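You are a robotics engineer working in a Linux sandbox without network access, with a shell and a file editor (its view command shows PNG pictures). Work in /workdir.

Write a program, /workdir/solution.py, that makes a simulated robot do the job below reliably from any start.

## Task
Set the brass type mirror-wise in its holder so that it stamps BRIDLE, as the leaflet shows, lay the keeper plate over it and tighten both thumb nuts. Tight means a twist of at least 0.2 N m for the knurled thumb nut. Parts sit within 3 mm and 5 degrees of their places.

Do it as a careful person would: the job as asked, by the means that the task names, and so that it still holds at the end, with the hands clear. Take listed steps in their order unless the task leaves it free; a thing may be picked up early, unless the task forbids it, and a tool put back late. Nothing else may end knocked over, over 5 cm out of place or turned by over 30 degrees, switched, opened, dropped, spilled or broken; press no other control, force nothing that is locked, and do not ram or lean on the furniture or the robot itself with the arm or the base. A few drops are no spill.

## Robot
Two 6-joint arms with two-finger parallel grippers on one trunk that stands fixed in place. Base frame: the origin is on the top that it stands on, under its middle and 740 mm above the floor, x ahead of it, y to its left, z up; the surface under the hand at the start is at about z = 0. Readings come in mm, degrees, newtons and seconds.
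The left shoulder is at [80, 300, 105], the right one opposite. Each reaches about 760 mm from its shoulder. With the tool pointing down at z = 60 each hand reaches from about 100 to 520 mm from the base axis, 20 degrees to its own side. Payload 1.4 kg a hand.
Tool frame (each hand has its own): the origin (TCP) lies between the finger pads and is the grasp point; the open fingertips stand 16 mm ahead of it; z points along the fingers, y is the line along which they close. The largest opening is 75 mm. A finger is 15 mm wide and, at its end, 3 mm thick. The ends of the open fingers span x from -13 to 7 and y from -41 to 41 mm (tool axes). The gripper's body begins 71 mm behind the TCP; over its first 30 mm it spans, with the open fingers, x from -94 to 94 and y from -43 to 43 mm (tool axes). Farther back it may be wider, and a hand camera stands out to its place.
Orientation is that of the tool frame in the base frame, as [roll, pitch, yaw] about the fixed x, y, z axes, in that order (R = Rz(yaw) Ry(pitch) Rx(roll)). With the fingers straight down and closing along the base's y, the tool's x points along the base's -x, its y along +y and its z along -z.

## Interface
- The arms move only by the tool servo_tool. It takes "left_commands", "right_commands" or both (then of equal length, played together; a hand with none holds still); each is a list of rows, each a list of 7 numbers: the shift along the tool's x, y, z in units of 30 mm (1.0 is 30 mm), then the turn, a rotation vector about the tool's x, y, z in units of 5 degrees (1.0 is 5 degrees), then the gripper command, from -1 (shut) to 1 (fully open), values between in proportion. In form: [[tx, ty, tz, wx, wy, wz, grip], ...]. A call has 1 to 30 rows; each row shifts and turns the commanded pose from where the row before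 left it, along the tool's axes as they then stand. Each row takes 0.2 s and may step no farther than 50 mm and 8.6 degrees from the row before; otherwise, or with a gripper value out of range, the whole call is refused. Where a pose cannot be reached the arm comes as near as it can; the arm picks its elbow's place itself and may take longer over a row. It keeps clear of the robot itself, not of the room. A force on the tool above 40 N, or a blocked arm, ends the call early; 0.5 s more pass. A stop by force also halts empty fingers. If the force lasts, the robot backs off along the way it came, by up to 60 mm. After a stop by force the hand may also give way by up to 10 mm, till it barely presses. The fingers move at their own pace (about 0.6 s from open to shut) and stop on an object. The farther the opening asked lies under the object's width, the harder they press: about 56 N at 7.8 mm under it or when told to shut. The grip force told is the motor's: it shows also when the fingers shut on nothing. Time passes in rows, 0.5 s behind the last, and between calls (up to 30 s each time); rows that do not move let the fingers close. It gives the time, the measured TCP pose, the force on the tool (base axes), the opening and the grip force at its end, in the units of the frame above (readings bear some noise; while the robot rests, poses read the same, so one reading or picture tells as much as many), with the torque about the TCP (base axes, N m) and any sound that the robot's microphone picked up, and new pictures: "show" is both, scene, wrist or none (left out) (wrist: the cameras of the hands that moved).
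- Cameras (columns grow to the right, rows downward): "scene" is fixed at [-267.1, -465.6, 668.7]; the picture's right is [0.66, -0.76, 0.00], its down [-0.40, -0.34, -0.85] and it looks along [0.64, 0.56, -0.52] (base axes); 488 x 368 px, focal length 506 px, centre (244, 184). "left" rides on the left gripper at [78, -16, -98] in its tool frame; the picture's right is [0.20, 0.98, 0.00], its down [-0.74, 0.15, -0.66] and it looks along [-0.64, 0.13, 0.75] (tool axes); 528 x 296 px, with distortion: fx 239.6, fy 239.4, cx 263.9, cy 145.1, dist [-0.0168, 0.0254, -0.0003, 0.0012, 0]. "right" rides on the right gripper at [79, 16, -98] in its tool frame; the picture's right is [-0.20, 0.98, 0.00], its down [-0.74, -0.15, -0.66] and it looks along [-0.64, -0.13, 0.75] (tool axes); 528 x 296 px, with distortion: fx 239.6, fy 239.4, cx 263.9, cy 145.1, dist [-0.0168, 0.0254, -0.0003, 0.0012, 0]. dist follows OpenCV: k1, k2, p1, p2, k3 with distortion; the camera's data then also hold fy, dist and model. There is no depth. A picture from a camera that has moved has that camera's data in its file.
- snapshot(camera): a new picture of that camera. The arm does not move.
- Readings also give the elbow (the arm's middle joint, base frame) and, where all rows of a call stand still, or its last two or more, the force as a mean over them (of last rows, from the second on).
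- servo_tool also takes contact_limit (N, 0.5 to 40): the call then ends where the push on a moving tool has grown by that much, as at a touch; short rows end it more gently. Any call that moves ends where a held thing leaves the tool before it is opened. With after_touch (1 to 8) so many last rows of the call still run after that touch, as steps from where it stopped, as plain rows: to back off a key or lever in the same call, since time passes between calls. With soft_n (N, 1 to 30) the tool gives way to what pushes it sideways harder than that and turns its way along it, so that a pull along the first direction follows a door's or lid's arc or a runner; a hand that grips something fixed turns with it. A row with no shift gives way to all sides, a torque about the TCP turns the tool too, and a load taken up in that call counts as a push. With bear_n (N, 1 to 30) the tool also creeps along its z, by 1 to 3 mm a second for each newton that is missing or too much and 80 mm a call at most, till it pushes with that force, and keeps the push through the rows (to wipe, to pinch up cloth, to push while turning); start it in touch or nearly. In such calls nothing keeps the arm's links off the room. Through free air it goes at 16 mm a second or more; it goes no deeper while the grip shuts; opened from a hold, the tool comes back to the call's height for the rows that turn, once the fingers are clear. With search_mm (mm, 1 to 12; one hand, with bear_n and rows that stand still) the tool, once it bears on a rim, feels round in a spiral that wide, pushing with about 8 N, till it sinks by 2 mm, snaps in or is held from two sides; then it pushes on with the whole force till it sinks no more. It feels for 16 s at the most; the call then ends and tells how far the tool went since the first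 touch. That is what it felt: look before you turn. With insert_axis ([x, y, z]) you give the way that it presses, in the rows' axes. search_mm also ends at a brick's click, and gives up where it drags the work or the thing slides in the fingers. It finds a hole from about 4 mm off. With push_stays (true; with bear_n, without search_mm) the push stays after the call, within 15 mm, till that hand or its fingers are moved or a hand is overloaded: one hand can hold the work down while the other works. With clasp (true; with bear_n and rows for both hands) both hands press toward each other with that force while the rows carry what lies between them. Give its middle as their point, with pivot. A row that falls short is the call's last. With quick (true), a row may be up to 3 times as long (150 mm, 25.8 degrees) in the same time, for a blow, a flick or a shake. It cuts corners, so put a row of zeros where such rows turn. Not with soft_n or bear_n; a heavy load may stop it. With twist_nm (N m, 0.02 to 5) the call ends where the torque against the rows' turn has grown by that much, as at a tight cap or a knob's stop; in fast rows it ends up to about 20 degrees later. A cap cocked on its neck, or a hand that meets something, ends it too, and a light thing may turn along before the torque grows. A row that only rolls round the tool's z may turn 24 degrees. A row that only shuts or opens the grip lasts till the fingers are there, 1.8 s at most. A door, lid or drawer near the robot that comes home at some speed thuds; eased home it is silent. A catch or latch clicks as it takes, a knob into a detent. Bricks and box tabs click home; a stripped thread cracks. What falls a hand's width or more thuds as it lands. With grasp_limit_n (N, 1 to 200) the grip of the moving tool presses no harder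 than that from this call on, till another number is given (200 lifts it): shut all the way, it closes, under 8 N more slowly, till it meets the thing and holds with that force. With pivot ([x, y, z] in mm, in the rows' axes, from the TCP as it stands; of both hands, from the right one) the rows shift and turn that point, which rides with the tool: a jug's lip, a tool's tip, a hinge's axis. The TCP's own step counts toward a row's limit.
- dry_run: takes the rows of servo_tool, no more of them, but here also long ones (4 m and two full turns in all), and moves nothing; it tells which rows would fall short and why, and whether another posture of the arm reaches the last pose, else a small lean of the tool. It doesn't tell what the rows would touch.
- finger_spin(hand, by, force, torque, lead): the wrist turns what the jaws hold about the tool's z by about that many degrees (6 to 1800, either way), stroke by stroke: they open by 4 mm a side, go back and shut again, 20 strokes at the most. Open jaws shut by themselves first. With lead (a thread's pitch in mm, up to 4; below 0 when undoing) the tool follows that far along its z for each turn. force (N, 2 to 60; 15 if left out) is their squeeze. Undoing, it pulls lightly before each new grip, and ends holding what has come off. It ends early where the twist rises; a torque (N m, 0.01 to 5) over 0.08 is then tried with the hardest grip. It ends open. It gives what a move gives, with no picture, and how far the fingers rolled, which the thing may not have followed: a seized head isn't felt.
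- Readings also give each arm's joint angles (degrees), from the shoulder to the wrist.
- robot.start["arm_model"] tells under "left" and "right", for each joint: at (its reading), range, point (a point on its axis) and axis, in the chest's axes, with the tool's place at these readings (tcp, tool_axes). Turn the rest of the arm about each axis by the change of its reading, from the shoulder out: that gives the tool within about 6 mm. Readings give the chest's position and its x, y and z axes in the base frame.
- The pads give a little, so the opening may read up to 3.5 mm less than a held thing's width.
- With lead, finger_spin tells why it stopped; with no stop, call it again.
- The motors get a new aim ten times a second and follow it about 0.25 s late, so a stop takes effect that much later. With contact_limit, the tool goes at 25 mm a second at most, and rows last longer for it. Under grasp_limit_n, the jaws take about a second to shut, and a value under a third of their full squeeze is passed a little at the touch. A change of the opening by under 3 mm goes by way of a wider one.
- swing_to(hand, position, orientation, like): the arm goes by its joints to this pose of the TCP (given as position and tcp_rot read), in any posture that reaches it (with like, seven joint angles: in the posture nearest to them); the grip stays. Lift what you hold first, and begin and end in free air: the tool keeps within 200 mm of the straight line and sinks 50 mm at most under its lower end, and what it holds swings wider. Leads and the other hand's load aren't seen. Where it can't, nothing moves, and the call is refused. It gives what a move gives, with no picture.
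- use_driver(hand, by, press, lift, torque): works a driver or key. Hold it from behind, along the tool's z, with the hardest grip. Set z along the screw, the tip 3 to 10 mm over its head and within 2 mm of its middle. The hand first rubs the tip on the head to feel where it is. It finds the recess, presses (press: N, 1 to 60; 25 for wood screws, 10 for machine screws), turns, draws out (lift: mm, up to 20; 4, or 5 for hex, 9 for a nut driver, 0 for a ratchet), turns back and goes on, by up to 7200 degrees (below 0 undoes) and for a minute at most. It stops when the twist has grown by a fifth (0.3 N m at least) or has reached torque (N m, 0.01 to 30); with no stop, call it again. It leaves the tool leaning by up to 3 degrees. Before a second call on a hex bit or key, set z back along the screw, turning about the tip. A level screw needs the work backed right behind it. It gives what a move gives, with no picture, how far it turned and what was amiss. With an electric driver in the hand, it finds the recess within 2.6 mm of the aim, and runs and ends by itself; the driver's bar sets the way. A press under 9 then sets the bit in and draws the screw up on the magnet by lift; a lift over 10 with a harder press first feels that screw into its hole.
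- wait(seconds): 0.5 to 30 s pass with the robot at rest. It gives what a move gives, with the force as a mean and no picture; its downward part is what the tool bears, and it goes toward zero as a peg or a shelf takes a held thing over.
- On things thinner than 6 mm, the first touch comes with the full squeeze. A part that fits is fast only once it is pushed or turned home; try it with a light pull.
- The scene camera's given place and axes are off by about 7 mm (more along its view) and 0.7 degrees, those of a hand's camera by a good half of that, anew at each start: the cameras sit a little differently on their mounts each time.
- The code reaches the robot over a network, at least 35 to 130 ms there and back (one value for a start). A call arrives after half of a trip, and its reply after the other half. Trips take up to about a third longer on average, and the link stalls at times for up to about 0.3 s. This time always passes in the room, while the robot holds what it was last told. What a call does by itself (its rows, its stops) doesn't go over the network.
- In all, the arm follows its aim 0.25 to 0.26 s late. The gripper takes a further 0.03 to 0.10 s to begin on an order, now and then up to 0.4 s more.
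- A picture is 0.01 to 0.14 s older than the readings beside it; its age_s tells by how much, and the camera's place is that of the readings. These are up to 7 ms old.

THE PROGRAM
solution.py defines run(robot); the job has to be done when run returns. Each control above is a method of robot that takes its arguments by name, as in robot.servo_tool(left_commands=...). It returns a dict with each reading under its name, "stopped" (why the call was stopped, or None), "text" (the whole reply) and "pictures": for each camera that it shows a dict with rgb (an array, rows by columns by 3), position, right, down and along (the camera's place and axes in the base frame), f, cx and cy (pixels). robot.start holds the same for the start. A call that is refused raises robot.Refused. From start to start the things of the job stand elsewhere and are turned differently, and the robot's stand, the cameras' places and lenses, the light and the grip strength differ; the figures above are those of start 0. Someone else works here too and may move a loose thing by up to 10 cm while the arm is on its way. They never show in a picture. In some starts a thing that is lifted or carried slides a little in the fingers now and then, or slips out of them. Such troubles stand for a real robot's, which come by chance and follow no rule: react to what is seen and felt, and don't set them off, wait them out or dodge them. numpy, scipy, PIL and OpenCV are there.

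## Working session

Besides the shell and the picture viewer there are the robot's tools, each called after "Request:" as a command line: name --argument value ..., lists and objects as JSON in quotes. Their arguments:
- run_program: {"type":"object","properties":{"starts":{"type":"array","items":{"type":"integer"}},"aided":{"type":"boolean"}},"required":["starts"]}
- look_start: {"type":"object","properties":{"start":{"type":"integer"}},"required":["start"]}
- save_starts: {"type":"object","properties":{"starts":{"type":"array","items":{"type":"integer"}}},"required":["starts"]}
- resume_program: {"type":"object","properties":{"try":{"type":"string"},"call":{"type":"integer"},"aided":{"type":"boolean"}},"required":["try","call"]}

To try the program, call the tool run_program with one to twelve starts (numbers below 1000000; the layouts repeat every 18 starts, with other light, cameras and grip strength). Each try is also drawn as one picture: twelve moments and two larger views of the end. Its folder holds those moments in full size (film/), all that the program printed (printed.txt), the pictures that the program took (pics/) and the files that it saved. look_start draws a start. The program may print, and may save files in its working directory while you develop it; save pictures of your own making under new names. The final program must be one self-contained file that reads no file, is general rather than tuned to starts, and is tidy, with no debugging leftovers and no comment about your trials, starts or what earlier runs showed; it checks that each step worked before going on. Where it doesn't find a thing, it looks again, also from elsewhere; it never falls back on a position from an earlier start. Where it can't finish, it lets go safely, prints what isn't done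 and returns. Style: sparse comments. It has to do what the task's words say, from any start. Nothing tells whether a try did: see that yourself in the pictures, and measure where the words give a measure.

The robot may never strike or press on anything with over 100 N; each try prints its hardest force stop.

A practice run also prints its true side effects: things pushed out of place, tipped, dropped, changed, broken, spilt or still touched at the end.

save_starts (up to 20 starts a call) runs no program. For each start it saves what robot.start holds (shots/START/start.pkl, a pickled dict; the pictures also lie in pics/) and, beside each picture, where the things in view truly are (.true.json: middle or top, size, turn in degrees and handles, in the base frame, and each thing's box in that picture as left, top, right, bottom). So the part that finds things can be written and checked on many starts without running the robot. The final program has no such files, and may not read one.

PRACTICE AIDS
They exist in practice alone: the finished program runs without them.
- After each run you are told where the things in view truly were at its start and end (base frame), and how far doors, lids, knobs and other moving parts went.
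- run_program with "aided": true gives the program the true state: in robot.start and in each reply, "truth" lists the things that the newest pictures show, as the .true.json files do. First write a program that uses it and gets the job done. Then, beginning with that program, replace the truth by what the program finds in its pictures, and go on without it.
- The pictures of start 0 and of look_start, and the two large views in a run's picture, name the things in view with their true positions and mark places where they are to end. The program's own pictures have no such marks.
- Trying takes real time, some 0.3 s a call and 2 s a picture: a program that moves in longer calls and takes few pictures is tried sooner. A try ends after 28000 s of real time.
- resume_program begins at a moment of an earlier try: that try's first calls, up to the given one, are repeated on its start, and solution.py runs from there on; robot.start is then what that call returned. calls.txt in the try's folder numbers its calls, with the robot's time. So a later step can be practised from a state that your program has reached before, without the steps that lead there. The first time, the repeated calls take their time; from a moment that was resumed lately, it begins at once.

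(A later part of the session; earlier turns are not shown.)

```bash
cd /workdir; cat src/d_world.py
```

```text
# ---------------------------------------------------------------- what is known of the table

FIT_FLOOR = np.diag(np.array([.25, .25, .35, .4, .4, .4]) ** 2)
ASKEW = np.array([12, 12, 10, 4, 4, 4])
WORK_AREA = (90, 620), (-380, 620)
SLABS = {
    'plate': (PLATE, BOARD + PLATE_REST, 7, [(-110, -68, -19, 19), (68, 110, -19, 19)],
              [(-110, 110, 32, 44), (-110, 110, -44, -32), (124, 136, -20, 20), (-136, -124, -20, 20), (-50, 50, -5, 5)]),
    'holder': (HOLDER, BOARD, 15, [(-112, -65, -24, 24), (-60, 60, -24, 24), (65, 112, -24, 24)],
               [(-110, 110, 42, 54), (-110, 110, -54, -42), (130, 142, -24, 24), (-142, -130, -24, 24)]),
}


def resting(shift, angle):
    return np.array([shift, shift, .3, .2, .2, angle])


class Thing:
    """While an arm holds it, its pose is in that arm's tool frame."""

    def __init__(self, name, shape, where, slot):
        self.name, self.shape, self.pose, self.slot = name, shape, where, slot
        self.hand, self.seen, self.misses = None, -1, 0
        self.title = f'the {name} block' if name in LETTERS else f'the {name}'
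        self.small = norm(shape.hi - shape.lo) < 100

    def where(self):
        return self.hand.tool @ self.pose if self.hand else self.pose

    def centre(self):
        return carry(self.where(), self.shape.centre)


class World:
    def __init__(self):
        self.arms, self.things, self.hints, self.vacated, self.glimpses = [], [], [], [], {}
        self.cov = np.zeros((0, 0))
        self.pictures, self.last_eye = 0, np.zeros(3)

    def extend(self, doubt):
        n = len(self.cov)
        self.cov = np.pad(self.cov, (0, len(doubt)))
        slot = np.arange(n, n + len(doubt))
        self.cov[slot, slot] = doubt ** 2
        return slot

    def add(self, name, shape, where, doubt):
        self.things.append(Thing(name, shape, where, self.extend(doubt)))
        return self.things[-1]

    def all(self, name):
        return [thing for thing in self.things if thing.name == name]

    def get(self, name):
        return next(iter(self.all(name)), None)

    def sure(self, name):
        return [thing for thing in self.all(name) if not thing.misses]

    def forget(self, thing):
        self.things.remove(thing)
        if thing.slot[-1] == len(self.cov) - 1:
            self.cov = self.cov[:-6, :-6]

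    def lose(self, thing):
        spot = np.r_[thing.centre()[:2], BOARD + 10]
        self.forget(thing)
        self.hints.insert(0, (thing.title, spot))
        self.vacated.append(spot)

    def miss(self, thing):
        thing.misses += 1
        self.vacated.append(thing.centre())

    def inland(self, spots):
        """How far spots lie inside the edge of the work board, to which the holder is fixed."""
        return (BOARD_SIZE - np.abs(carry(inv(self.get('holder').pose), spots)[..., :2] - BOARD_CENTRE)).min(-1)

    def ground(self, spots):
        return BOARD * (self.inland(spots) > 0)

    def hint(self, kind, spot):
        if all(norm(spot - other) > 25 for _, other in self.hints):
            self.hints.append((kind, spot))

    def adopt(self, thing):
        """A newly found thing takes the place of the hints at it and of its former self."""
        self.hints = [(kind, spot) for kind, spot in self.hints
                      if kind != thing.title and thing.shape.distance(carry(inv(thing.pose), [spot]))[0] > 18]
        alike = self.all(thing.name)
        if len(alike) > (2 if thing.name in ('nut', 'block') else 1):
            former = max(alike[:-1], key=lambda other: (other.misses, -other.seen))
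            for rider in self.riders(former):
                self.relocate(rider, thing.pose @ inv(former.pose) @ rider.pose, resting(2, 1))
            self.forget(former)

    def riders(self, thing):
        return [other for other in self.things if thing.name == 'holder' and other.name != 'holder' and not other.hand
                and (np.abs(carry(inv(thing.pose), other.centre())[:2]) < thing.shape.hi[:2]).all()]

    def loosen(self, thing, doubt):
        slopes = np.zeros((len(self.cov), 6))
        for each in [thing] + self.riders(thing):
            slopes[each.slot] = adjoint(pose(thing.pose[:3, 3] - each.pose[:3, 3]))
        self.cov += slopes * np.square(doubt) @ slopes.T

    def relocate(self, thing, where, doubt, hand=None):
        self.cov[thing.slot, :] = self.cov[:, thing.slot] = 0
        self.cov[thing.slot, thing.slot] = np.square(doubt)
        thing.pose, thing.hand, thing.misses = where, hand, 0

    def travelled(self, arm, angle):
        """The local play of an arm is forgotten as its joints move."""
        kept, slot = np.exp(-angle / 25), arm.slot[PLAY]
        change = np.zeros(len(arm.slot))
        change[PLAY] = (kept - 1) * arm.model.errors[PLAY]
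        arm.model = arm.model.changed(change)
        self.cov[slot, :] *= kept
        self.cov[:, slot] *= kept
        self.cov[slot, slot] += (1 - kept ** 2) * ARM_DOUBT[PLAY] ** 2

    def expect(self, arm, thing, slopes):
        """A thing's pose in the camera and its slopes over the state; without a thing, the hand's own."""
        H = np.zeros((6, len(self.cov)))
        if thing is None or thing.hand:
            M = inv(arm.model.mount) @ (thing.pose if thing else np.eye(4))
            H[:, arm.slot[MOUNT]] = -adjoint(inv(M))
        else:
            M = inv(arm.camera) @ thing.pose
            H[:, arm.slot] = -adjoint(inv(M)) @ slopes
        if thing:
            H[:, thing.slot] = np.kron(np.eye(2), thing.pose[:3, :3].T)
        return M, H

    def absorb(self, arm, thing, fit, slopes, floor=FIT_FLOOR):
        noise, total = 2 * np.eye(6) + fit.A @ floor @ fit.A.T, np.zeros(len(self.cov))
        for _ in range(2):
            M, H = self.expect(arm, thing, slopes)
            H = fit.A @ H
            gain = np.linalg.solve(H @ self.cov @ H.T + noise, H @ self.cov).T
            step = gain @ (fit.b - fit.A @ twist_of(inv(fit.M) @ M) + H @ total) - total
            total += step
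            for each in self.arms:
                each.model = each.model.changed(step[each.slot])
            for each in self.things:
                d = step[each.slot]
                each.pose = pose(each.pose[:3, 3] + d[:3], turn(d[3:]) @ each.pose[:3, :3])
        self.cov -= gain @ H @ self.cov
        self.cov = (self.cov + self.cov.T) / 2


class Sighting:
    """One picture taken in: known things are followed, and what they leave unexplained is searched."""

    def __init__(self, world, arm, picture):
        self.world, self.arm, self.view = world, arm, View(picture)
        self.slopes = arm.model.camera_slopes(arm.q)
        world.pictures, world.last_eye = world.pictures + 1, arm.camera[:3, 3]
        if arm.finger_fits < 3 and arm.opening > 35 and not arm.held:
            self.fit_fingers()
        self.view.mask = self.view.hand_mask(arm.model.mount, arm.opening, 3 if arm.finger_fits else 20)
        for thing in sorted(world.things, key=self.rank):
            if thing.hand in (None, arm):
                self.follow(thing)
        for name in SLABS:
            if not world.sure(name):
                self.find_slab(name)
        if world.get('holder') and not world.sure('leaflet'):
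            self.find_leaflet()
        self.searched = bool(world.get('holder') and world.get('leaflet'))
        if self.searched:
            world.hints = [hint for hint in world.hints if not arm.in_sight(arm.camera, hint[1][None], self.view.mask, 360)]
            self.find_blocks()
            self.find_nuts()
        arm.sightings += any(thing.seen == world.pictures for thing in world.things)

    def rank(self, thing):
        return not thing.hand, thing.name != 'holder', thing.name == 'leaflet', norm(thing.centre() - self.arm.camera[:3, 3])

    def relative(self, thing):
        return self.world.expect(self.arm, thing, self.slopes)[0]

    def blockers(self, thing):
        return [(other.shape, self.relative(other)) for other in self.world.things
                if other is not thing and other.name != 'leaflet' and other.hand in (None, self.arm)
                and not other.misses and self.may_hide(other, thing, self.arm.camera[:3, 3])]

    def fit(self, thing, slack=(0,) * 6):
        M, H = self.world.expect(self.arm, thing, self.slopes)
        cov = H @ self.world.cov @ H.T + (H[:, thing.slot] * np.square(slack)) @ H[:, thing.slot].T + FIT_FLOOR
        return Fit(self.view, thing.shape, M, cov, self.blockers(thing)).best()

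    @staticmethod
    def may_hide(near, far, eye):
        a, b = near.centre() - eye, far.centre() - eye
        size_a, size_b = (norm(thing.shape.hi - thing.shape.lo) / 2 for thing in (near, far))
        return norm(a) - size_a < norm(b) + size_b and norm(a / norm(a) - b / norm(b)) < size_a / norm(a) + size_b / norm(b)

    def accept(self, thing, fit):
        self.world.absorb(self.arm, thing, fit, self.slopes)
        thing.seen, thing.misses = self.world.pictures, 0

    def fit_fingers(self):
        M, H = self.world.expect(self.arm, None, self.slopes)
        cov, view = H @ self.world.cov @ H.T, self.view
        plain, view.image = view.image, np.log(view.image) / 2
        fit = Fit(view, finger_shape(self.arm.opening), M, cov).best(3)
        view.image, view.tensors = plain, {}
        if fit.support > .6:
            self.world.absorb(self.arm, None, fit, self.slopes, FIT_FLOOR / 2)
            self.arm.finger_fits += 1

    def exposure(self, thing):
        """The share of a thing that should be in sight."""
        points = carry(self.relative(thing), thing.shape.points)
        seen = self.view.sees(points, self.view.mask) & (norm(points, axis=1) < (380 if thing.small else 480))
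        for shape, N in self.blockers(thing):
            seen &= ~shape.hides(carry(inv(N), points), inv(N)[:3, 3], 0)
        return seen.mean()

    def credible(self, thing, fit, new=False):
        if fit.count < 25 or fit.support < (.62 if new else .55 if thing.small else .45):
            return False
        if thing.name == 'nut' and not thing.hand:
            return self.nut_colours(fit.M)
        if thing.name in LETTERS and not thing.hand:
            scores = read_letter(self.view, fit.M)
            if not scores:
                return not new
            rival = max(score for (letter, _), score in scores.items() if letter != thing.name)
            return scores[thing.name, 0] > (max(.78, rival + .08) if new else max(.5, rival - .05))
        return True

    def follow(self, thing):
        exposure = self.exposure(thing)
        if exposure < (.12 if not thing.small else .2 if thing.hand else .35):
            return
        fit = self.fit(thing)
        if not self.credible(thing, fit) or fit.support < .7 and thing.small:
            slack = (5, 1, 5, 1.5, 12, 1.5) if thing.hand else resting(6, 10 if thing.small else 2)
            wider = self.fit(thing, slack)
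            if wider.support > max(fit.support + .1, .5 if thing.hand else .6) and self.credible(thing, wider):
                self.world.loosen(thing, slack)
                fit = wider
        if self.credible(thing, fit):
            self.accept(thing, fit)
        elif not thing.hand and exposure > (.75 if thing.small else .4) and (not thing.small or norm(fit.prior[:3, 3]) < 300):
            self.world.miss(thing)
            if thing.misses > 1 and thing.small:
                self.world.forget(thing)

    def try_new(self, name, shape, where, doubt):
        """Adds a thing if the picture bears it out."""
        thing = self.world.add(name, shape, where, doubt)
        fit = self.fit(thing)
        if self.credible(thing, fit, True):
            self.accept(thing, fit)
            self.world.adopt(thing)
            return thing
        self.world.forget(thing)

    def covered(self, things, margin):
        mask = self.view.mask.copy()
        for thing in things:
            if thing.hand in (None, self.arm):
                mask |= self.view.silhouette(thing.shape, self.relative(thing))
        return grown(mask, margin) > 0

    def find_slab(self, name):
        shape, foot, height, inside, outside = SLABS[name]
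        known = self.covered([thing for thing in self.world.things if not thing.misses], 2)
        score, where = find_slab(self.view, self.arm.camera, known, foot + height, inside, outside, range(-180, 0, 4))
        moved = name == 'plate' and self.world.get('rests')
        found = score > .72 and self.try_new(name, shape, raised(where, -height), ASKEW if moved else resting(12, 4))
        if found and name == 'plate' and not moved:
            self.world.add('rests', RESTS, raised(found.pose, -PLATE_REST), resting(3, 1))
        if not found and score > self.world.glimpses.get(name, (.45,))[0]:
            self.world.glimpses[name] = score, where

    def find_leaflet(self):
        for end in (1, -1):
            def mirrored(patches):
                return [(*sorted((end * x0, end * x1)), y0, y1) for x0, x1, y0, y1 in patches]
            score, corner = find_slab(self.view, self.arm.camera, self.view.mask, BOARD + 2,
                                      mirrored([(-30, -4, 3, 14), (-130, -60, 3, 14), (-110, -50, 70, 100)]),
                                      mirrored([(-110, 0, -18, -4), (8, 34, -4, 10)]), range(-130, -49, 4))
            if score > .8:
                where = raised(corner, -1) @ pose((-210 * end, 0, 0), rot('x', LEAFLET_LEAN))
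                behind_holder = abs((inv(self.world.get('holder').pose) @ where)[0, 3]) < 70
                if behind_holder and self.try_new('leaflet', LEAFLET, where, np.array([8, 8, .5, .3, .5, 3])):
                    return

    def on_level(self, uv, height):
        way = self.arm.camera[:3, :3] @ self.view.ray(uv)
        return self.arm.camera[:3, 3] + way * (height - self.arm.camera[2, 3]) / min(way[2], -1e-3)

    def spots(self, mask, height):
        """Blobs of a mask: each with its spot at that height over the ground and its size in square millimetres."""
        for blob, area, centre in blobs(mask, 30):
            spot = self.on_level(centre, self.world.ground(self.on_level(centre, BOARD + height)) + height)
            distance = norm(spot - self.arm.camera[:3, 3])
            if distance < 430 and all(lo < v < hi for v, (lo, hi) in zip(spot, WORK_AREA)):
                yield blob, spot, area * (distance / self.view.f[0]) ** 2 / norm(self.view.ray(centre)) ** 3

    def find_blocks(self):
        known = self.covered([thing for thing in self.world.things if not thing.misses and thing.name != 'holder'], 3)
        brass = cv2.morphologyEx((self.view.brass & ~known).astype(np.uint8), cv2.MORPH_CLOSE, np.ones((5, 5)))
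        for blob, spot, size in self.spots(brass, 15):
            if size > 150 and not self.find_upright(spot) and not self.find_lying(blob, spot, known):
                self.world.hint('block', spot)

    def find_upright(self, spot):
        camera = self.arm.camera
        for score, letter, M in find_letter(self.view, inv(camera) @ flat(*spot[:2], spot[2] - 15, 0))[:2]:
            former = self.world.get(letter)
            if score > .65 and not (former and (former.hand or former.seen == self.world.pictures)):
                if self.try_new(letter, BLOCKS[letter], camera @ M, resting(2, 5)):
                    return True
        return False

    def find_lying(self, blob, spot, known):
        """Tries the ways a block can rest against a blob that is wholly in sight."""
        back, around = inv(self.arm.camera), grown(blob.astype(np.uint8), 2) > 0
        if norm(carry(back, spot)) > 290 or (around & np.pad(known[1:-1, 1:-1], 1, constant_values=True)).any():
            return False
        middle, options = self.view.project(carry(back, spot)), []
        for rest, yaw in itertools.product(BLOCK_RESTS, range(0, 360, 15)):
            where = flat(*spot[:2], spot[2] - 15, yaw) @ rest
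            match, shift = outline_match(self.view, back @ where, blob)
            options.append((match, shifted(where, self.on_level(middle + shift, spot[2]) - spot)))
        fitted = []
        for _, where in sorted(options, key=lambda option: -option[0])[:6]:
            axes = np.kron(np.eye(2), where[:3, :3].T)
            fit = Fit(self.view, PLAIN_BLOCK, back @ where, axes * np.square([3, 3, 2, 2, 2, 8]) @ axes.T).best()
            fitted.append((fit.support + outline_match(self.view, fit.M, blob)[0], self.arm.camera @ fit.M, where))
        score, found, where = max(fitted, key=lambda option: option[0])
        if score < 1.4 or where[2, 2] > .5:
            return False
        spin = turn_of(found @ inv(where))[2]
        where = swung(shifted(where, np.r_[(found - where)[:2, 3], 0]), rot('z', spin), found[:3, 3])
        return self.try_new('block', PLAIN_BLOCK, where, np.array([3, 3, 1, 1.5, 1.5, 4]))

    def nut_colours(self, M):
        uv = self.view.project(carry(M, ring(0, 11.5, 8.5, 16)[:, :3]))[None]
        return np.mean((sample(self.view.shade, uv) < .5) & (sample(self.view.grey.astype(np.uint8), uv) > 0)) > .7

    def find_nuts(self):
        known = self.covered([thing for thing in self.world.things if not thing.misses], 4)
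        dark = (self.view.grey & (self.view.shade < .45) & ~known).astype(np.uint8)
        for blob, spot, size in self.spots(cv2.morphologyEx(dark, cv2.MORPH_OPEN, np.ones((3, 3))), 7):
            if 120 < size < 1000 and len(self.world.sure('nut')) < 2:
                around = grown(blob.astype(np.uint8), 8) > grown(blob.astype(np.uint8), 4)
                found = self.try_new('nut', NUT, flat(*spot[:2], spot[2] - 7, 0), resting(4, .1))
                if not found and self.view.wood[around].mean() > .5:
                    self.world.hint('nut', spot)
```

```bash
cd /workdir; cat src/e_arm.py
```

```text
# ---------------------------------------------------------------- arms

TRAVEL_HEIGHT, SIDE_WALL, UNSEEN_BEYOND = 62.0, 690.0, 460.0
UNKNOWN = Shape([line((0, 0, 0), (0, 0, 9))], [box(20, 20, 0, 44)])
RANDOM = np.random.default_rng(1)


class Arm:
    def __init__(self, robot, world, side):
        self.robot, self.world, self.side, self.name = robot, world, side, 'left' if side > 0 else 'right'
        self.slot, self.grip, self.held = world.extend(ARM_DOUBT), 1.0, None
        self.finger_fits = self.sightings = self.width = 0
        world.arms.append(self)
        picture = robot.start['pictures'][self.name]
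        u, _, v = np.linalg.svd(np.array([picture['right'], picture['down'], picture['along']]).T)
        reading = self.reading_in(robot.start)
        self.lens, self.q = Lens(picture), inverse(reading, side)
        self.model = Calibration(side, inv(reading) @ pose(picture['position'], u @ v), np.zeros(len(ARM_DOUBT)))
        self.read(robot.start)
        self.aim = self.reading

    def reading_in(self, reply):
        roll, pitch, yaw = reply[self.name + '_tcp_rot']
        return pose(reply[self.name + '_position'], rot('z', yaw) @ rot('y', pitch) @ rot('x', roll))

    def read(self, reply):
        self.reading = self.reading_in(reply)
        self.opening, self.force = reply[self.name + '_gripper_width'], np.array(reply[self.name + '_contact_force'])
        self.moment = np.array(reply[self.name + '_moment'])
        q = inverse(self.reading, self.side)
        if q is not None:
            self.world.travelled(self, np.abs(q - self.q).max())
            self.q = q

    @property
    def tool(self):
        return self.model.tool(self.q)

    @property
    def camera(self):
        return self.model.camera(self.q)

    # ---- room to move

    def outline(self, T, opening, load):
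        points = hand_points(round(opening))
        return carry(T, points if load is None else np.r_[points, load])

    @property
    def load(self):
        return carry(self.held.pose, self.held.shape.points) if self.held else None

    def lowest(self, T):
        return self.outline(T, self.opening, self.load)[:, 2].min()

    @property
    def other(self):
        return next(arm for arm in self.world.arms if arm is not self)

    def clearance(self, q, opening, load=None, skip=(), other_q=Q_PARK):
        """Least distance, up to 20, of the fingers and their load from everything known; the arm's bulk counts wider."""
        fine, balls = self.outline(self.model.tool(q), opening, load), self.balls(q)
        points, radii = np.r_[fine, balls[:, :3]], np.r_[np.zeros(len(fine)), balls[:, 3] + 5]
        far = np.r_[self.other.balls(other_q), [(*self.other.model.tool(other_q)[:3, 3], 60)]]
        gaps = [20, (balls[:, 2] - balls[:, 3]).min() - BOARD - 5, (SIDE_WALL - np.abs(points[:, 1]) - radii).min(),
                (norm(balls[:, None, :3] - far[:, :3], axis=2) - balls[:, 3:] - far[:, 3]).min() - 30,
                (POLE.distance(points[::-1][:len(balls) + 40]) - radii[::-1][:len(balls) + 40]).min() - 10]
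        if not self.world.get('leaflet'):
            gaps.append((UNSEEN_BEYOND + .45 * points[:, 2] - points[:, 0] - radii).min())
        low = points[:, 2] - radii < 85
        obstacles = [(thing.shape, thing.pose) for thing in self.world.things if not thing.hand and thing not in skip]
        obstacles += [(UNKNOWN, flat(*spot[:2], 0, 0)) for _, spot in self.world.hints]
        for shape, where in obstacles:
            near = low & (norm(points - where[:3, 3], axis=1) - radii < norm(shape.hi) + 20) | (shape is LEAFLET)
            if near.any():
                gaps.append((shape.distance(carry(inv(where), points[near])) - radii[near]).min() - 6 * (shape is LEAFLET))
        return min(gaps)

    def balls(self, q):
        balls = arm_balls(q + self.model.offsets(q), self.side)
        return np.c_[carry(self.model.base, balls[:, :3]), balls[:, 3]]

    def above(self, T, load):
        return raised(T, max(0, TRAVEL_HEIGHT + 2 - self.outline(T, 20, load)[:, 2].min()))

    def can_work(self, T, opening, load, skip, room=2.5, margin=5.0):
        """Whether the hand can come straight down to T."""
        top, hand = self.above(T, load), self.outline(T, opening, None)
        if (hand[:, 2] < self.world.ground(hand) + 2).any():
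            return False
        for height in (0, top[2, 3] - T[2, 3], 18):
            q = self.model.joints(raised(T, height), margin)
            if q is None or self.clearance(q, opening, load, skip) < room:
                return False
        return True

    def route(self, goal):
        """Joint steps to the goal, bowed upward or aside as far as it takes to pass over everything."""
        floor = min(TRAVEL_HEIGHT - 6, self.lowest(self.tool) - 1, self.lowest(self.model.tool(goal)) - 1)
        gap = functools.partial(self.clearance, opening=self.opening, load=self.load, other_q=self.other.q)
        room = min(6, gap(self.q) - 1, gap(goal) - 1)
        bows = [(0, -lift, fold, 0, 0, 0) for lift, fold in ((0, 0), (3, 0), (6, 0), (10, 4), (18, 14), (28, 26))]
        for bow in bows + list(RANDOM.normal((0, -15, 10, 0, 0, 0), (15, 12, 15, 15, 15, 5), (25, 6))):
            s = np.linspace(0, 1, 3 + int(np.abs(goal - self.q).max() / 5))[1:, None]
            path = self.q + s * (goal - self.q) + np.sin(np.pi * s) * bow
            if all(in_range(q, 1) and self.lowest(self.model.tool(q)) > floor for q in path[:-1]):
                if all(gap(q) > room for q in path[:-1]):
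                    return path
        return None

    # ---- moving

    def play(self, poses, rest=0, start=None, **options):
        """Leads the hand through poses, as the readings have them, from where it is. Tells why it was stopped."""
        poses = [self.reading if start is None else start, *poses]
        steps = [twist_of(inv(a) @ b) for a, b in zip(poses, poses[1:])] + [np.zeros(6)] * rest
        rows = [[*map(float, step / (30, 30, 30, 5, 5, 5)), float(self.grip)] for step in steps]
        self.aim = poses[-1]
        for first in range(0, len(rows), 30):
            last = first + 30 >= len(rows)
            wanted = {name: value for name, value in options.items() if last or name != 'show'}
            if self.call(**{self.name + '_commands': rows[first:first + 30]}, **wanted):
                self.aim = self.reading
                return self.reply['stopped']
        return None

    def call(self, **arguments):
        try:
            self.reply = self.robot.servo_tool(**arguments)
        except self.robot.Refused as refusal:
            raise Setback(f'a move was refused: {refusal}')
        for arm in self.world.arms:
            arm.read(self.reply)
        if self.held and self.opening < self.width - 8:
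            thing, self.held = self.held, None
            self.world.lose(thing)
            self.set_opening(self.width + 8)
            raise Setback(f'{thing.title} slipped out of the hand')
        return self.reply['stopped']

    def poses_along(self, path, stride=36.0, swing=7.0):
        """Poses at even steps along a path of joints."""
        path = np.r_[[self.q], path]
        poses = [forward(q, self.side) for q in path]
        steps = np.array([twist_of(inv(a) @ b) for a, b in zip(poses, poses[1:])])
        length = np.r_[0, np.cumsum(np.maximum(norm(steps[:, :3], axis=1) / stride, norm(steps[:, 3:], axis=1) / swing) + 1e-6)]
        marks = np.linspace(0, length[-1], 1 + int(np.ceil(length[-1])))[1:]
        return [forward(q, self.side) for q in np.array([np.interp(marks, length, joint) for joint in path.T]).T]

    def travel(self, goal):
        self.rise()
        for _ in range(3):
            path = self.route(goal)
            if path is None:
                raise Setback(f'the {self.name} arm has no free way')
            stopped = self.play(self.poses_along(path), 1)
            if stopped and 'left the tool' not in stopped:
                raise Setback(f'the {self.name} arm was stopped on its way')
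            if np.abs(self.q - goal).max() < 5:
                return

    def line(self, start, T, stride):
        """Read poses that lead the true tool straight to T."""
        q = self.model.joints(T, 0.5)
        if q is None:
            raise Setback(f'the {self.name} arm cannot reach')
        d = twist_of(inv(start) @ forward(q, self.side))
        n = int(np.ceil(max(norm(d[:3]) / stride, norm(d[3:]) / min(8.5, 3 + stride / 2), 1e-3)))
        return [start @ twist(d * (i + 1) / n) for i in range(n)]

    def move(self, T, stride=20.0, **options):
        return self.play(self.line(self.reading, T, stride), **options)

    def press(self, targets, stride=3.0, **options):
        """Leads the aim on from where it was left; the soft joints turn what the hand lags behind into force."""
        poses = [self.aim]
        for T in targets:
            poses += self.line(poses[-1], T, stride)
        return self.play(poses[1:], start=self.aim, **options)

    def ease(self, share=.65):
        self.play([self.aim @ twist(share * twist_of(inv(self.aim) @ self.reading))], 1, self.aim)

    def error(self, T):
        """What the true tool lacks to T, in the base's axes."""
        return np.r_[T[:3, 3] - self.tool[:3, 3], turn_of(T @ inv(self.tool))]

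    def settle(self, T, shift, angle, tries=5):
        """The joints stick, so the hand is nudged until it is near enough."""
        for _ in range(tries):
            error = self.error(T)
            if norm(error[:2]) < shift and abs(error[2]) < 1.5 * shift and norm(error[3:]) < angle:
                return True
            self.move(T)
        return False

    def lower(self, T, limit=22):
        """Comes down to T, and tells whether nothing was in the way."""
        for _ in range(3):
            before = self.tool[2, 3]
            if not self.move(T, 5, contact_limit=limit):
                return True
            if before - self.tool[2, 3] < 2:
                break
        return self.error(T)[2] > -3

    def rise(self):
        for _ in range(4):
            missing = TRAVEL_HEIGHT - self.lowest(self.tool)
            if missing < 4:
                return
            for lift in (missing + 2, missing / 2):
                if self.model.joints(raised(self.tool, lift), 1) is not None:
                    self.move(raised(self.tool, lift))
                    break
            else:
                self.play(self.poses_along([self.q - (0, min(missing / 6 + 1, 8), 0, 0, 0, 0)], 15))

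    def set_opening(self, opening, rest=3, **options):
        """Without rest, the fingers get there during the next move."""
        self.grip, self.opening = np.clip(opening / 37.5 - 1, -1, 1), opening
        return self.play([], rest, self.aim, **options)

    def parked(self):
        return np.abs(self.q - Q_PARK).max() < 8

    def park(self):
        if not self.parked():
            self.travel(Q_PARK)

    # ---- looking

    def look(self):
        self.play([], 1, self.aim, show='wrist')
        return Sighting(self.world, self, self.reply['pictures'][self.name])

    def in_sight(self, camera, points, mask, reach, facing=UP):
        away = camera[:3, 3] - points
        distance = norm(away, axis=1)
        return self.lens.sees(carry(inv(camera), points), mask, 18) & (distance < reach) & (away @ facing > .58 * distance)

    def viewpoint(self, points, reach, facing=UP):
        """Joints from which the camera sees the most of these points, with the number seen."""
        mask, found = self.lens.hand_mask(self.model.mount, self.opening, 16), []
        for target in points[RANDOM.integers(len(points), size=700)]:
            azimuth = np.degrees(np.arctan2(*(target - arm_base(self.side))[1::-1]))
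            lean, roll, spin, across, up, far = RANDOM.uniform((-15, -35, -110, -.6, -.45, .55), (40, 35, 110, .6, .1, .95))
            R = rot('z', azimuth) @ rot('y', -lean) @ rot('x', roll) @ rot('z', spin) @ DOWN
            ray = np.array([across, up, 1])
            T = pose(target - R @ carry(self.model.mount, ray / norm(ray) * far * reach), R)
            q = self.model.joints(T, 5)
            if q is not None and self.lowest(T) > TRAVEL_HEIGHT + (0 if self.sightings > 2 else 25):
                seen = self.in_sight(T @ self.model.mount, points, mask, reach, facing).sum()
                novelty = min(1, .5 + norm(carry(T, self.model.mount[:3, 3]) - self.world.last_eye) / 220)
                found.append((seen * novelty * (1 - np.abs(q - self.q).max() / 900), seen, q))
        for _, seen, q in sorted(found, key=lambda entry: -entry[0])[:60]:
            if seen and self.clearance(q, self.opening, self.load) > 10:
                return seen, q
        return 0, None
```

```bash
cd /workdir; cat src/f_job.py
```

```text
# ---------------------------------------------------------------- finding things

class Scout:
    def __init__(self, robot):
        self.world = World()
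        self.arms = [Arm(robot, self.world, side) for side in (1, -1)]
        self.cells = grid(np.arange(120, 590, 25), np.arange(-340, 600, 25), (BOARD + 15,))
        self.unseen, self.bare = np.ones(len(self.cells), bool), np.zeros(len(self.cells), bool)
        for arm in self.arms:
            Sighting(self.world, arm, robot.start['pictures'][arm.name])

    def use(self, arm):
        for other in self.arms:
            if other is not arm:
                other.park()
        return arm

    def look(self, arm):
        sighting = arm.look()
        view = sighting.view
        if sighting.searched:
            seen = arm.in_sight(arm.camera, self.cells, grown(view.mask, 12), 350)
            patch = self.cells[:, None] + np.r_[ring(0, -15, 28, 8)[:, :3], [(0, 0, -15)]]
            wood = sample(view.wood.astype(np.uint8), view.project(carry(inv(arm.camera), patch)))
            self.unseen &= ~seen
            self.bare |= seen & wood.all(1)
        return sighting

    def look_at(self, points, reach, facing=UP, arms=None):
        """Takes a picture of as many of the points as one arm can see."""
        options = [(*arm.viewpoint(points, reach, facing), arm) for arm in arms or self.arms]
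        seen, q, arm = max(options, key=lambda option: option[0] * (1 if option[2].parked() else 1.3))
        if not seen:
            return None
        self.use(arm).travel(q)
        return self.look(arm)

    def find_slab(self, name, guess):
        for attempt in range(10):
            if self.world.sure(name):
                return self.world.get(name)
            where = shifted(guess, RANDOM.normal(0, (8 * attempt, 15 * attempt, 0)))
            if attempt % 2:
                _, where = self.world.glimpses.pop(name, (0, where))
            self.world.glimpses.pop(name, None)
            self.look_at(carry(where, grid(np.linspace(-140, 140, 9), (-50, 0, 50), (0,))), 380)
        raise Setback(f'the {name} was not found')

    def find_plate(self):
        former = self.world.get('plate')
        return self.find_slab('plate', former.where() if former else self.world.get('holder').pose @ flat(0, -110, 0, 0))

    def find_leaflet(self):
        for attempt in range(8):
            if self.world.sure('leaflet'):
                return
            end = self.world.get('holder').pose @ flat(210 if attempt % 2 else -210, 0, 0, 0)
            self.look_at(carry(end, grid(np.linspace(-120, 120, 7), (100, 140, 200), (0,))), 430)
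        raise Setback('the leaflet was not found')

    def search(self, what, found, last_resort=lambda: False):
        """Looks at the hints and at what is unseen of the table, and then over all of it again."""
        visited = []
        for _ in range(40):
            if found():
                return
            while self.world.vacated:
                self.unseen |= norm((self.cells - self.world.vacated.pop())[:, :2], axis=1) < 125
            self.unseen &= LEAFLET.distance(carry(inv(self.world.get('leaflet').pose), self.cells)) > 15
            hints = [spot for _, spot in self.world.hints if sum(norm(spot - other) < 30 for other in visited) < 2]
            if hints and self.unseen.mean() < .25:
                visited.append(hints[0])
                self.look_at(hints[0] + grid((-22, 22), (-22, 22), (-12, 18)), 260)
            elif self.unseen.sum() < 5 or not self.look_at(self.cells[self.unseen], 340):
                if not last_resort():
                    self.unseen[:] = True
                visited = []
        raise Setback(f'{what} was not found')

    def survey(self):
        for arm in self.arms:
            arm.set_opening(0)
        self.find_slab('holder', flat(420, 110, BOARD, -90))
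        self.find_leaflet()
        self.find_plate()
        self.search('the board', lambda: self.unseen.mean() < .2)


# ---------------------------------------------------------------- handling things

LEANS = (0, 10, -10, 20, -20, 30, -30, 40, -40)
SLOTS = dict(zip(WORD, (51.3, 31.1, 10.9, -9.3, -29.5, -50.6)))


class Grasp:
    """The tool's pose on a part: fingers round its upright axis, leaning about the line along which they close."""

    def __init__(self, yaw, lean, width, depth, cost=0):
        R = rot('z', yaw) @ rot('y', lean) @ DOWN
        T = pose(-R @ (0, 0, 10), R)
        self.pose = raised(T, depth - carry(T, hand_points(20))[:, 2].min())
        self.width, self.cost = width, abs(lean) + cost


def grasps_of(thing):
    if thing.name == 'plate':
        grasps = [Grasp(yaw, lean, 46, 3) for yaw in (0, 180) for lean in LEANS[:5]]
    elif thing.name == 'nut':
        grasps = [Grasp(yaw, lean, 26, 3) for yaw in range(0, 360, 30) for lean in LEANS]
    else:
        grasps = [Grasp(yaw, lean, 22, 14.5) for yaw in (0, 180) for lean in LEANS]
        grasps += [Grasp(yaw, lean, 20, 12.5, 5) for yaw in (90, 270) for lean in LEANS]
    return sorted(grasps, key=lambda grasp: grasp.cost)


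def righting_grasps(block):
    """Grasps of a lying block that lean toward its head, each with how it rests when the hand leans the other way."""
    up, floor = block.pose[2, :3], carry(block.pose, block.shape.points)[:, 2].min()
    tilt = np.degrees(np.arccos(np.clip(up[2], -1, 1)))
    yaws, width = ((0, 180), 22) if abs(up[0]) > .7 else ((90, 270), 20)
    for (lean, back), yaw, sign in itertools.product(((38, 40), (33, 40), (38, 33), (27, 40)), yaws, (1, -1)):
        grasp = Grasp(yaw, sign * (tilt - lean), width, 0)
        grasp.pose[:3, 3] = (0, 0, 21.5 if width == 22 else 17) - grasp.pose[:3, :3] @ (0, 0, 10)
        if abs((block.pose @ grasp.pose)[2, 2] + np.cos(np.radians(lean))) < .05:
            lowest = carry(block.pose @ grasp.pose, hand_points(width + 18))[:, 2].min()
            grasp.pose[:3, 3] += up * max(0, floor + 3 - lowest)
            rest = pose(R=turn(-sign * (tilt - lean - back) * grasp.pose[:3, 1]))
            yield grasp, raised(rest, -carry(rest, block.shape.points)[:, 2].min())


class Handler(Scout):
    def can_take(self, arm, thing, where, grasp, **limits):
        return arm.can_work(where @ grasp.pose, grasp.width + 18, None, [thing], **limits)

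    def can_set(self, arm, thing, where, grip, width, final, **limits):
        """Whether the hand, holding the thing by grip, can set it down there and let go."""
        T, load = where @ grip, carry(inv(grip), thing.shape.points)
        if not final:
            return arm.can_work(T, width + 14, load, [thing], room=limits.pop('room', 8), **limits)
        top = arm.above(T, load)
        joints = [arm.model.joints(each, limits.get('margin', 5)) for each in (T, top)]
        return all(q is not None for q in joints) and all(
            arm.clearance(joints[0], opening, None, [thing] + [self.world.get('holder')] * (thing.name == 'plate'))
            > limits.get('room', 1) for opening in (width, width + 8))

    def final_grasps(self, thing, places):
        return [(arm, grasp) for grasp in grasps_of(thing) for arm in self.arms
                if any(self.can_set(arm, thing, place, grasp.pose, grasp.width, True) for place in places)]

    def free_spots(self, thing, arms):
        """Spots on the bare board, the handiest for these arms first."""
        spots = self.cells[self.bare & (self.world.inland(self.cells) > 45)]
        for other in self.world.things:
            if other is not thing:
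                spots = spots[other.shape.distance(carry(inv(other.where()), spots)) > 45]
        for _, hint in self.world.hints:
            spots = spots[norm(spots - hint, axis=1) > 60]
        reaches = np.array([norm(spots - arm_base(arm.side), axis=1) for arm in arms])
        return spots[np.argsort(np.abs(reaches - 330).max(0) + .25 * norm(spots - thing.centre(), axis=1))]

    def resting_place(self, thing, arm, grip, width, rest=np.eye(4)):
        for spot, yaw in itertools.product(self.free_spots(thing, [arm])[:60:3], range(0, 360, 30)):
            where = flat(*spot[:2], BOARD, yaw) @ rest
            if self.can_set(arm, thing, where, grip, width, False, room=4, margin=8):
                return where
        return None

    def waypoints(self, thing, source, finals):
        """Poses on the board from which the thing can be taken to its place, with the cost of that grasp."""
        for spot in self.free_spots(thing, [source, finals[0][0]])[:12]:
            for yaw in range(0, 360, 30) if thing.name != 'nut' else (0,):
                where = flat(*spot[:2], BOARD, yaw)
                cost = next((grasp.cost for arm, grasp in finals[:24]
                             if self.can_take(arm, thing, where, grasp, room=6, margin=12)), None)
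                if cost is not None:
                    yield cost, where

    def best_waypoint(self, thing, arm, grip, width, finals):
        options = []
        for cost, where in self.waypoints(thing, arm, finals):
            for yaw in range(0, 360, 30) if thing.name == 'nut' else (0,):
                if self.can_set(arm, thing, where @ flat(0, 0, 0, yaw), grip, width, False, margin=8):
                    options.append((cost, where @ flat(0, 0, 0, yaw)))
                    break
            if options and (options[-1][0] <= finals[0][1].cost or len(options) > 8):
                break
        return min(options, key=lambda option: option[0])[1] if options else None

    def choose_grasp(self, thing, places):
        finals = self.final_grasps(thing, places)
        if not finals:
            raise Setback(f'no hand can reach the place of {thing.title}')
        for arm, grasp in finals:
            if self.can_take(arm, thing, thing.pose, grasp):
                return arm, grasp
        options = [(arm, grasp) for grasp in grasps_of(thing) for arm in self.arms]
        for room in (5, 2.5, 1):
            for arm, grasp in options:
                if self.can_take(arm, thing, thing.pose, grasp, room=room):
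                    if self.best_waypoint(thing, arm, grasp.pose, grasp.width, finals) is not None:
                        return arm, grasp
        raise Setback(f'no hand can take {thing.title}')

    def hover(self, arm, T):
        q = arm.model.joints(arm.above(T, arm.load), 1)
        if q is None:
            raise Setback(f'the {arm.name} arm cannot reach')
        self.use(arm).travel(q)
        self.look(arm)

    def pick(self, thing, arm, grasp):
        """Takes a thing up; tells whether it was still as the grasp was planned."""
        self.use(arm).rise()
        arm.set_opening(grasp.width + 18, 0)
        self.hover(arm, thing.pose @ grasp.pose)
        if thing.seen != self.world.pictures:
            self.world.miss(thing)
        if thing.misses or not self.can_take(arm, thing, thing.pose, grasp, room=.5, margin=2):
            return False
        T = thing.pose @ grasp.pose
        arm.settle(arm.above(T, None), 2.5, 2)
        if not arm.lower(raised(T, 5)):
            raise Setback(f'something was in the way of {thing.title}')
        arm.settle(T, 1.2, 1.5)
        in_hand = inv(arm.tool) @ thing.pose
        arm.set_opening(0, 4)
        if abs(arm.opening - grasp.width + 1.5) > 3.5:
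            self.world.loosen(thing, resting(8, 15))
            arm.set_opening(grasp.width + 18)
            raise Setback(f'{thing.title} was not caught')
        self.world.relocate(thing, self.squared(in_hand, grasp), (1.5, .4, 1.5, .8, 2, .8), arm)
        arm.held, arm.width = thing, grasp.width
        arm.rise()
        return True

    @staticmethod
    def squared(in_hand, grasp):
        """The jaws centre a thing and turn it square to them."""
        planned = inv(grasp.pose)
        slip = turn_of(in_hand @ grasp.pose)[1]
        return pose((in_hand[0, 3], planned[1, 3], in_hand[2, 3]), rot('y', slip) @ planned[:3, :3])

    def release(self, arm, where, doubt, gap=14):
        thing, arm.held = arm.held, None
        self.world.relocate(thing, where, doubt)
        arm.set_opening(arm.width + gap)
        arm.rise()

    def set_aside(self, arm, where):
        thing = arm.held
        self.hover(arm, where @ inv(thing.pose))
        if not self.can_set(arm, thing, where, inv(thing.pose), arm.width, False, room=1, margin=1):
            raise Setback(f'something was in the way of setting {thing.title} down')
        T = where @ inv(thing.pose)
        arm.lower(raised(T, 6))
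        arm.settle(raised(T, 4), 3, 1.2)
        arm.lower(raised(arm.tool, carry(where, thing.shape.points)[:, 2].min() - arm.lowest(arm.tool) - 2), 14)
        arm.ease()
        now = thing.where()
        self.release(arm, flat(*now[:2, 3], where[2, 3], heading(now)), resting(2, 3))
        if where[2, 2] < .999:
            self.world.lose(thing)

    def put_down(self, arm):
        thing, grip = arm.held, inv(arm.held.pose)
        rests = [self.world.get('rests').pose @ flat(0, 0, PLATE_REST, yaw) for yaw in (0, 180)] * (thing.name == 'plate')
        where = next((where for where in rests if self.can_set(arm, thing, where, grip, arm.width, False, room=-2)), None)
        where = self.resting_place(thing, arm, grip, arm.width) if where is None else where
        if where is None:
            raise Setback(f'there is no room to set {thing.title} down')
        self.set_aside(arm, where)

    def stand_up(self):
        """Rolls a lying block back toward its foot; tells whether there was one."""
        if not self.world.sure('block'):
            return False
        block = max(self.world.sure('block'), key=lambda other: other.seen)
        arms = sorted(self.arms, key=lambda arm: norm(block.centre() - arm_base(arm.side)))
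        for room, (grasp, rest), arm in itertools.product((4, 1.5), list(righting_grasps(block)), arms):
            if self.can_take(arm, block, block.pose, grasp, room=room):
                where = self.resting_place(block, arm, grasp.pose, grasp.width, rest)
                if where is not None:
                    if self.pick(block, arm, grasp):
                        self.set_aside(arm, where)
                        if block in self.world.things:
                            self.world.lose(block)
                    return True
        raise Setback('no hand can take the block that lies on its side')

    def fetch(self, locate, places):
        """Gets a thing into a hand that can set it at one of the places, by way of the board if need be."""
        for _ in range(8):
            thing = locate()
            if not thing.hand and not self.pick(thing, *self.choose_grasp(thing, places())):
                continue
            arm = thing.hand
            for place in places():
                if self.can_set(arm, thing, place, inv(thing.pose), arm.width, True, room=-.5, margin=2):
                    return arm, place
            where = self.best_waypoint(thing, arm, inv(thing.pose), arm.width, self.final_grasps(thing, places()))
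            if where is None:
                raise Setback(f'there is no room to set {thing.title} down')
            self.set_aside(arm, where)
        raise Setback(f'{thing.title} could not be brought to its place')
```

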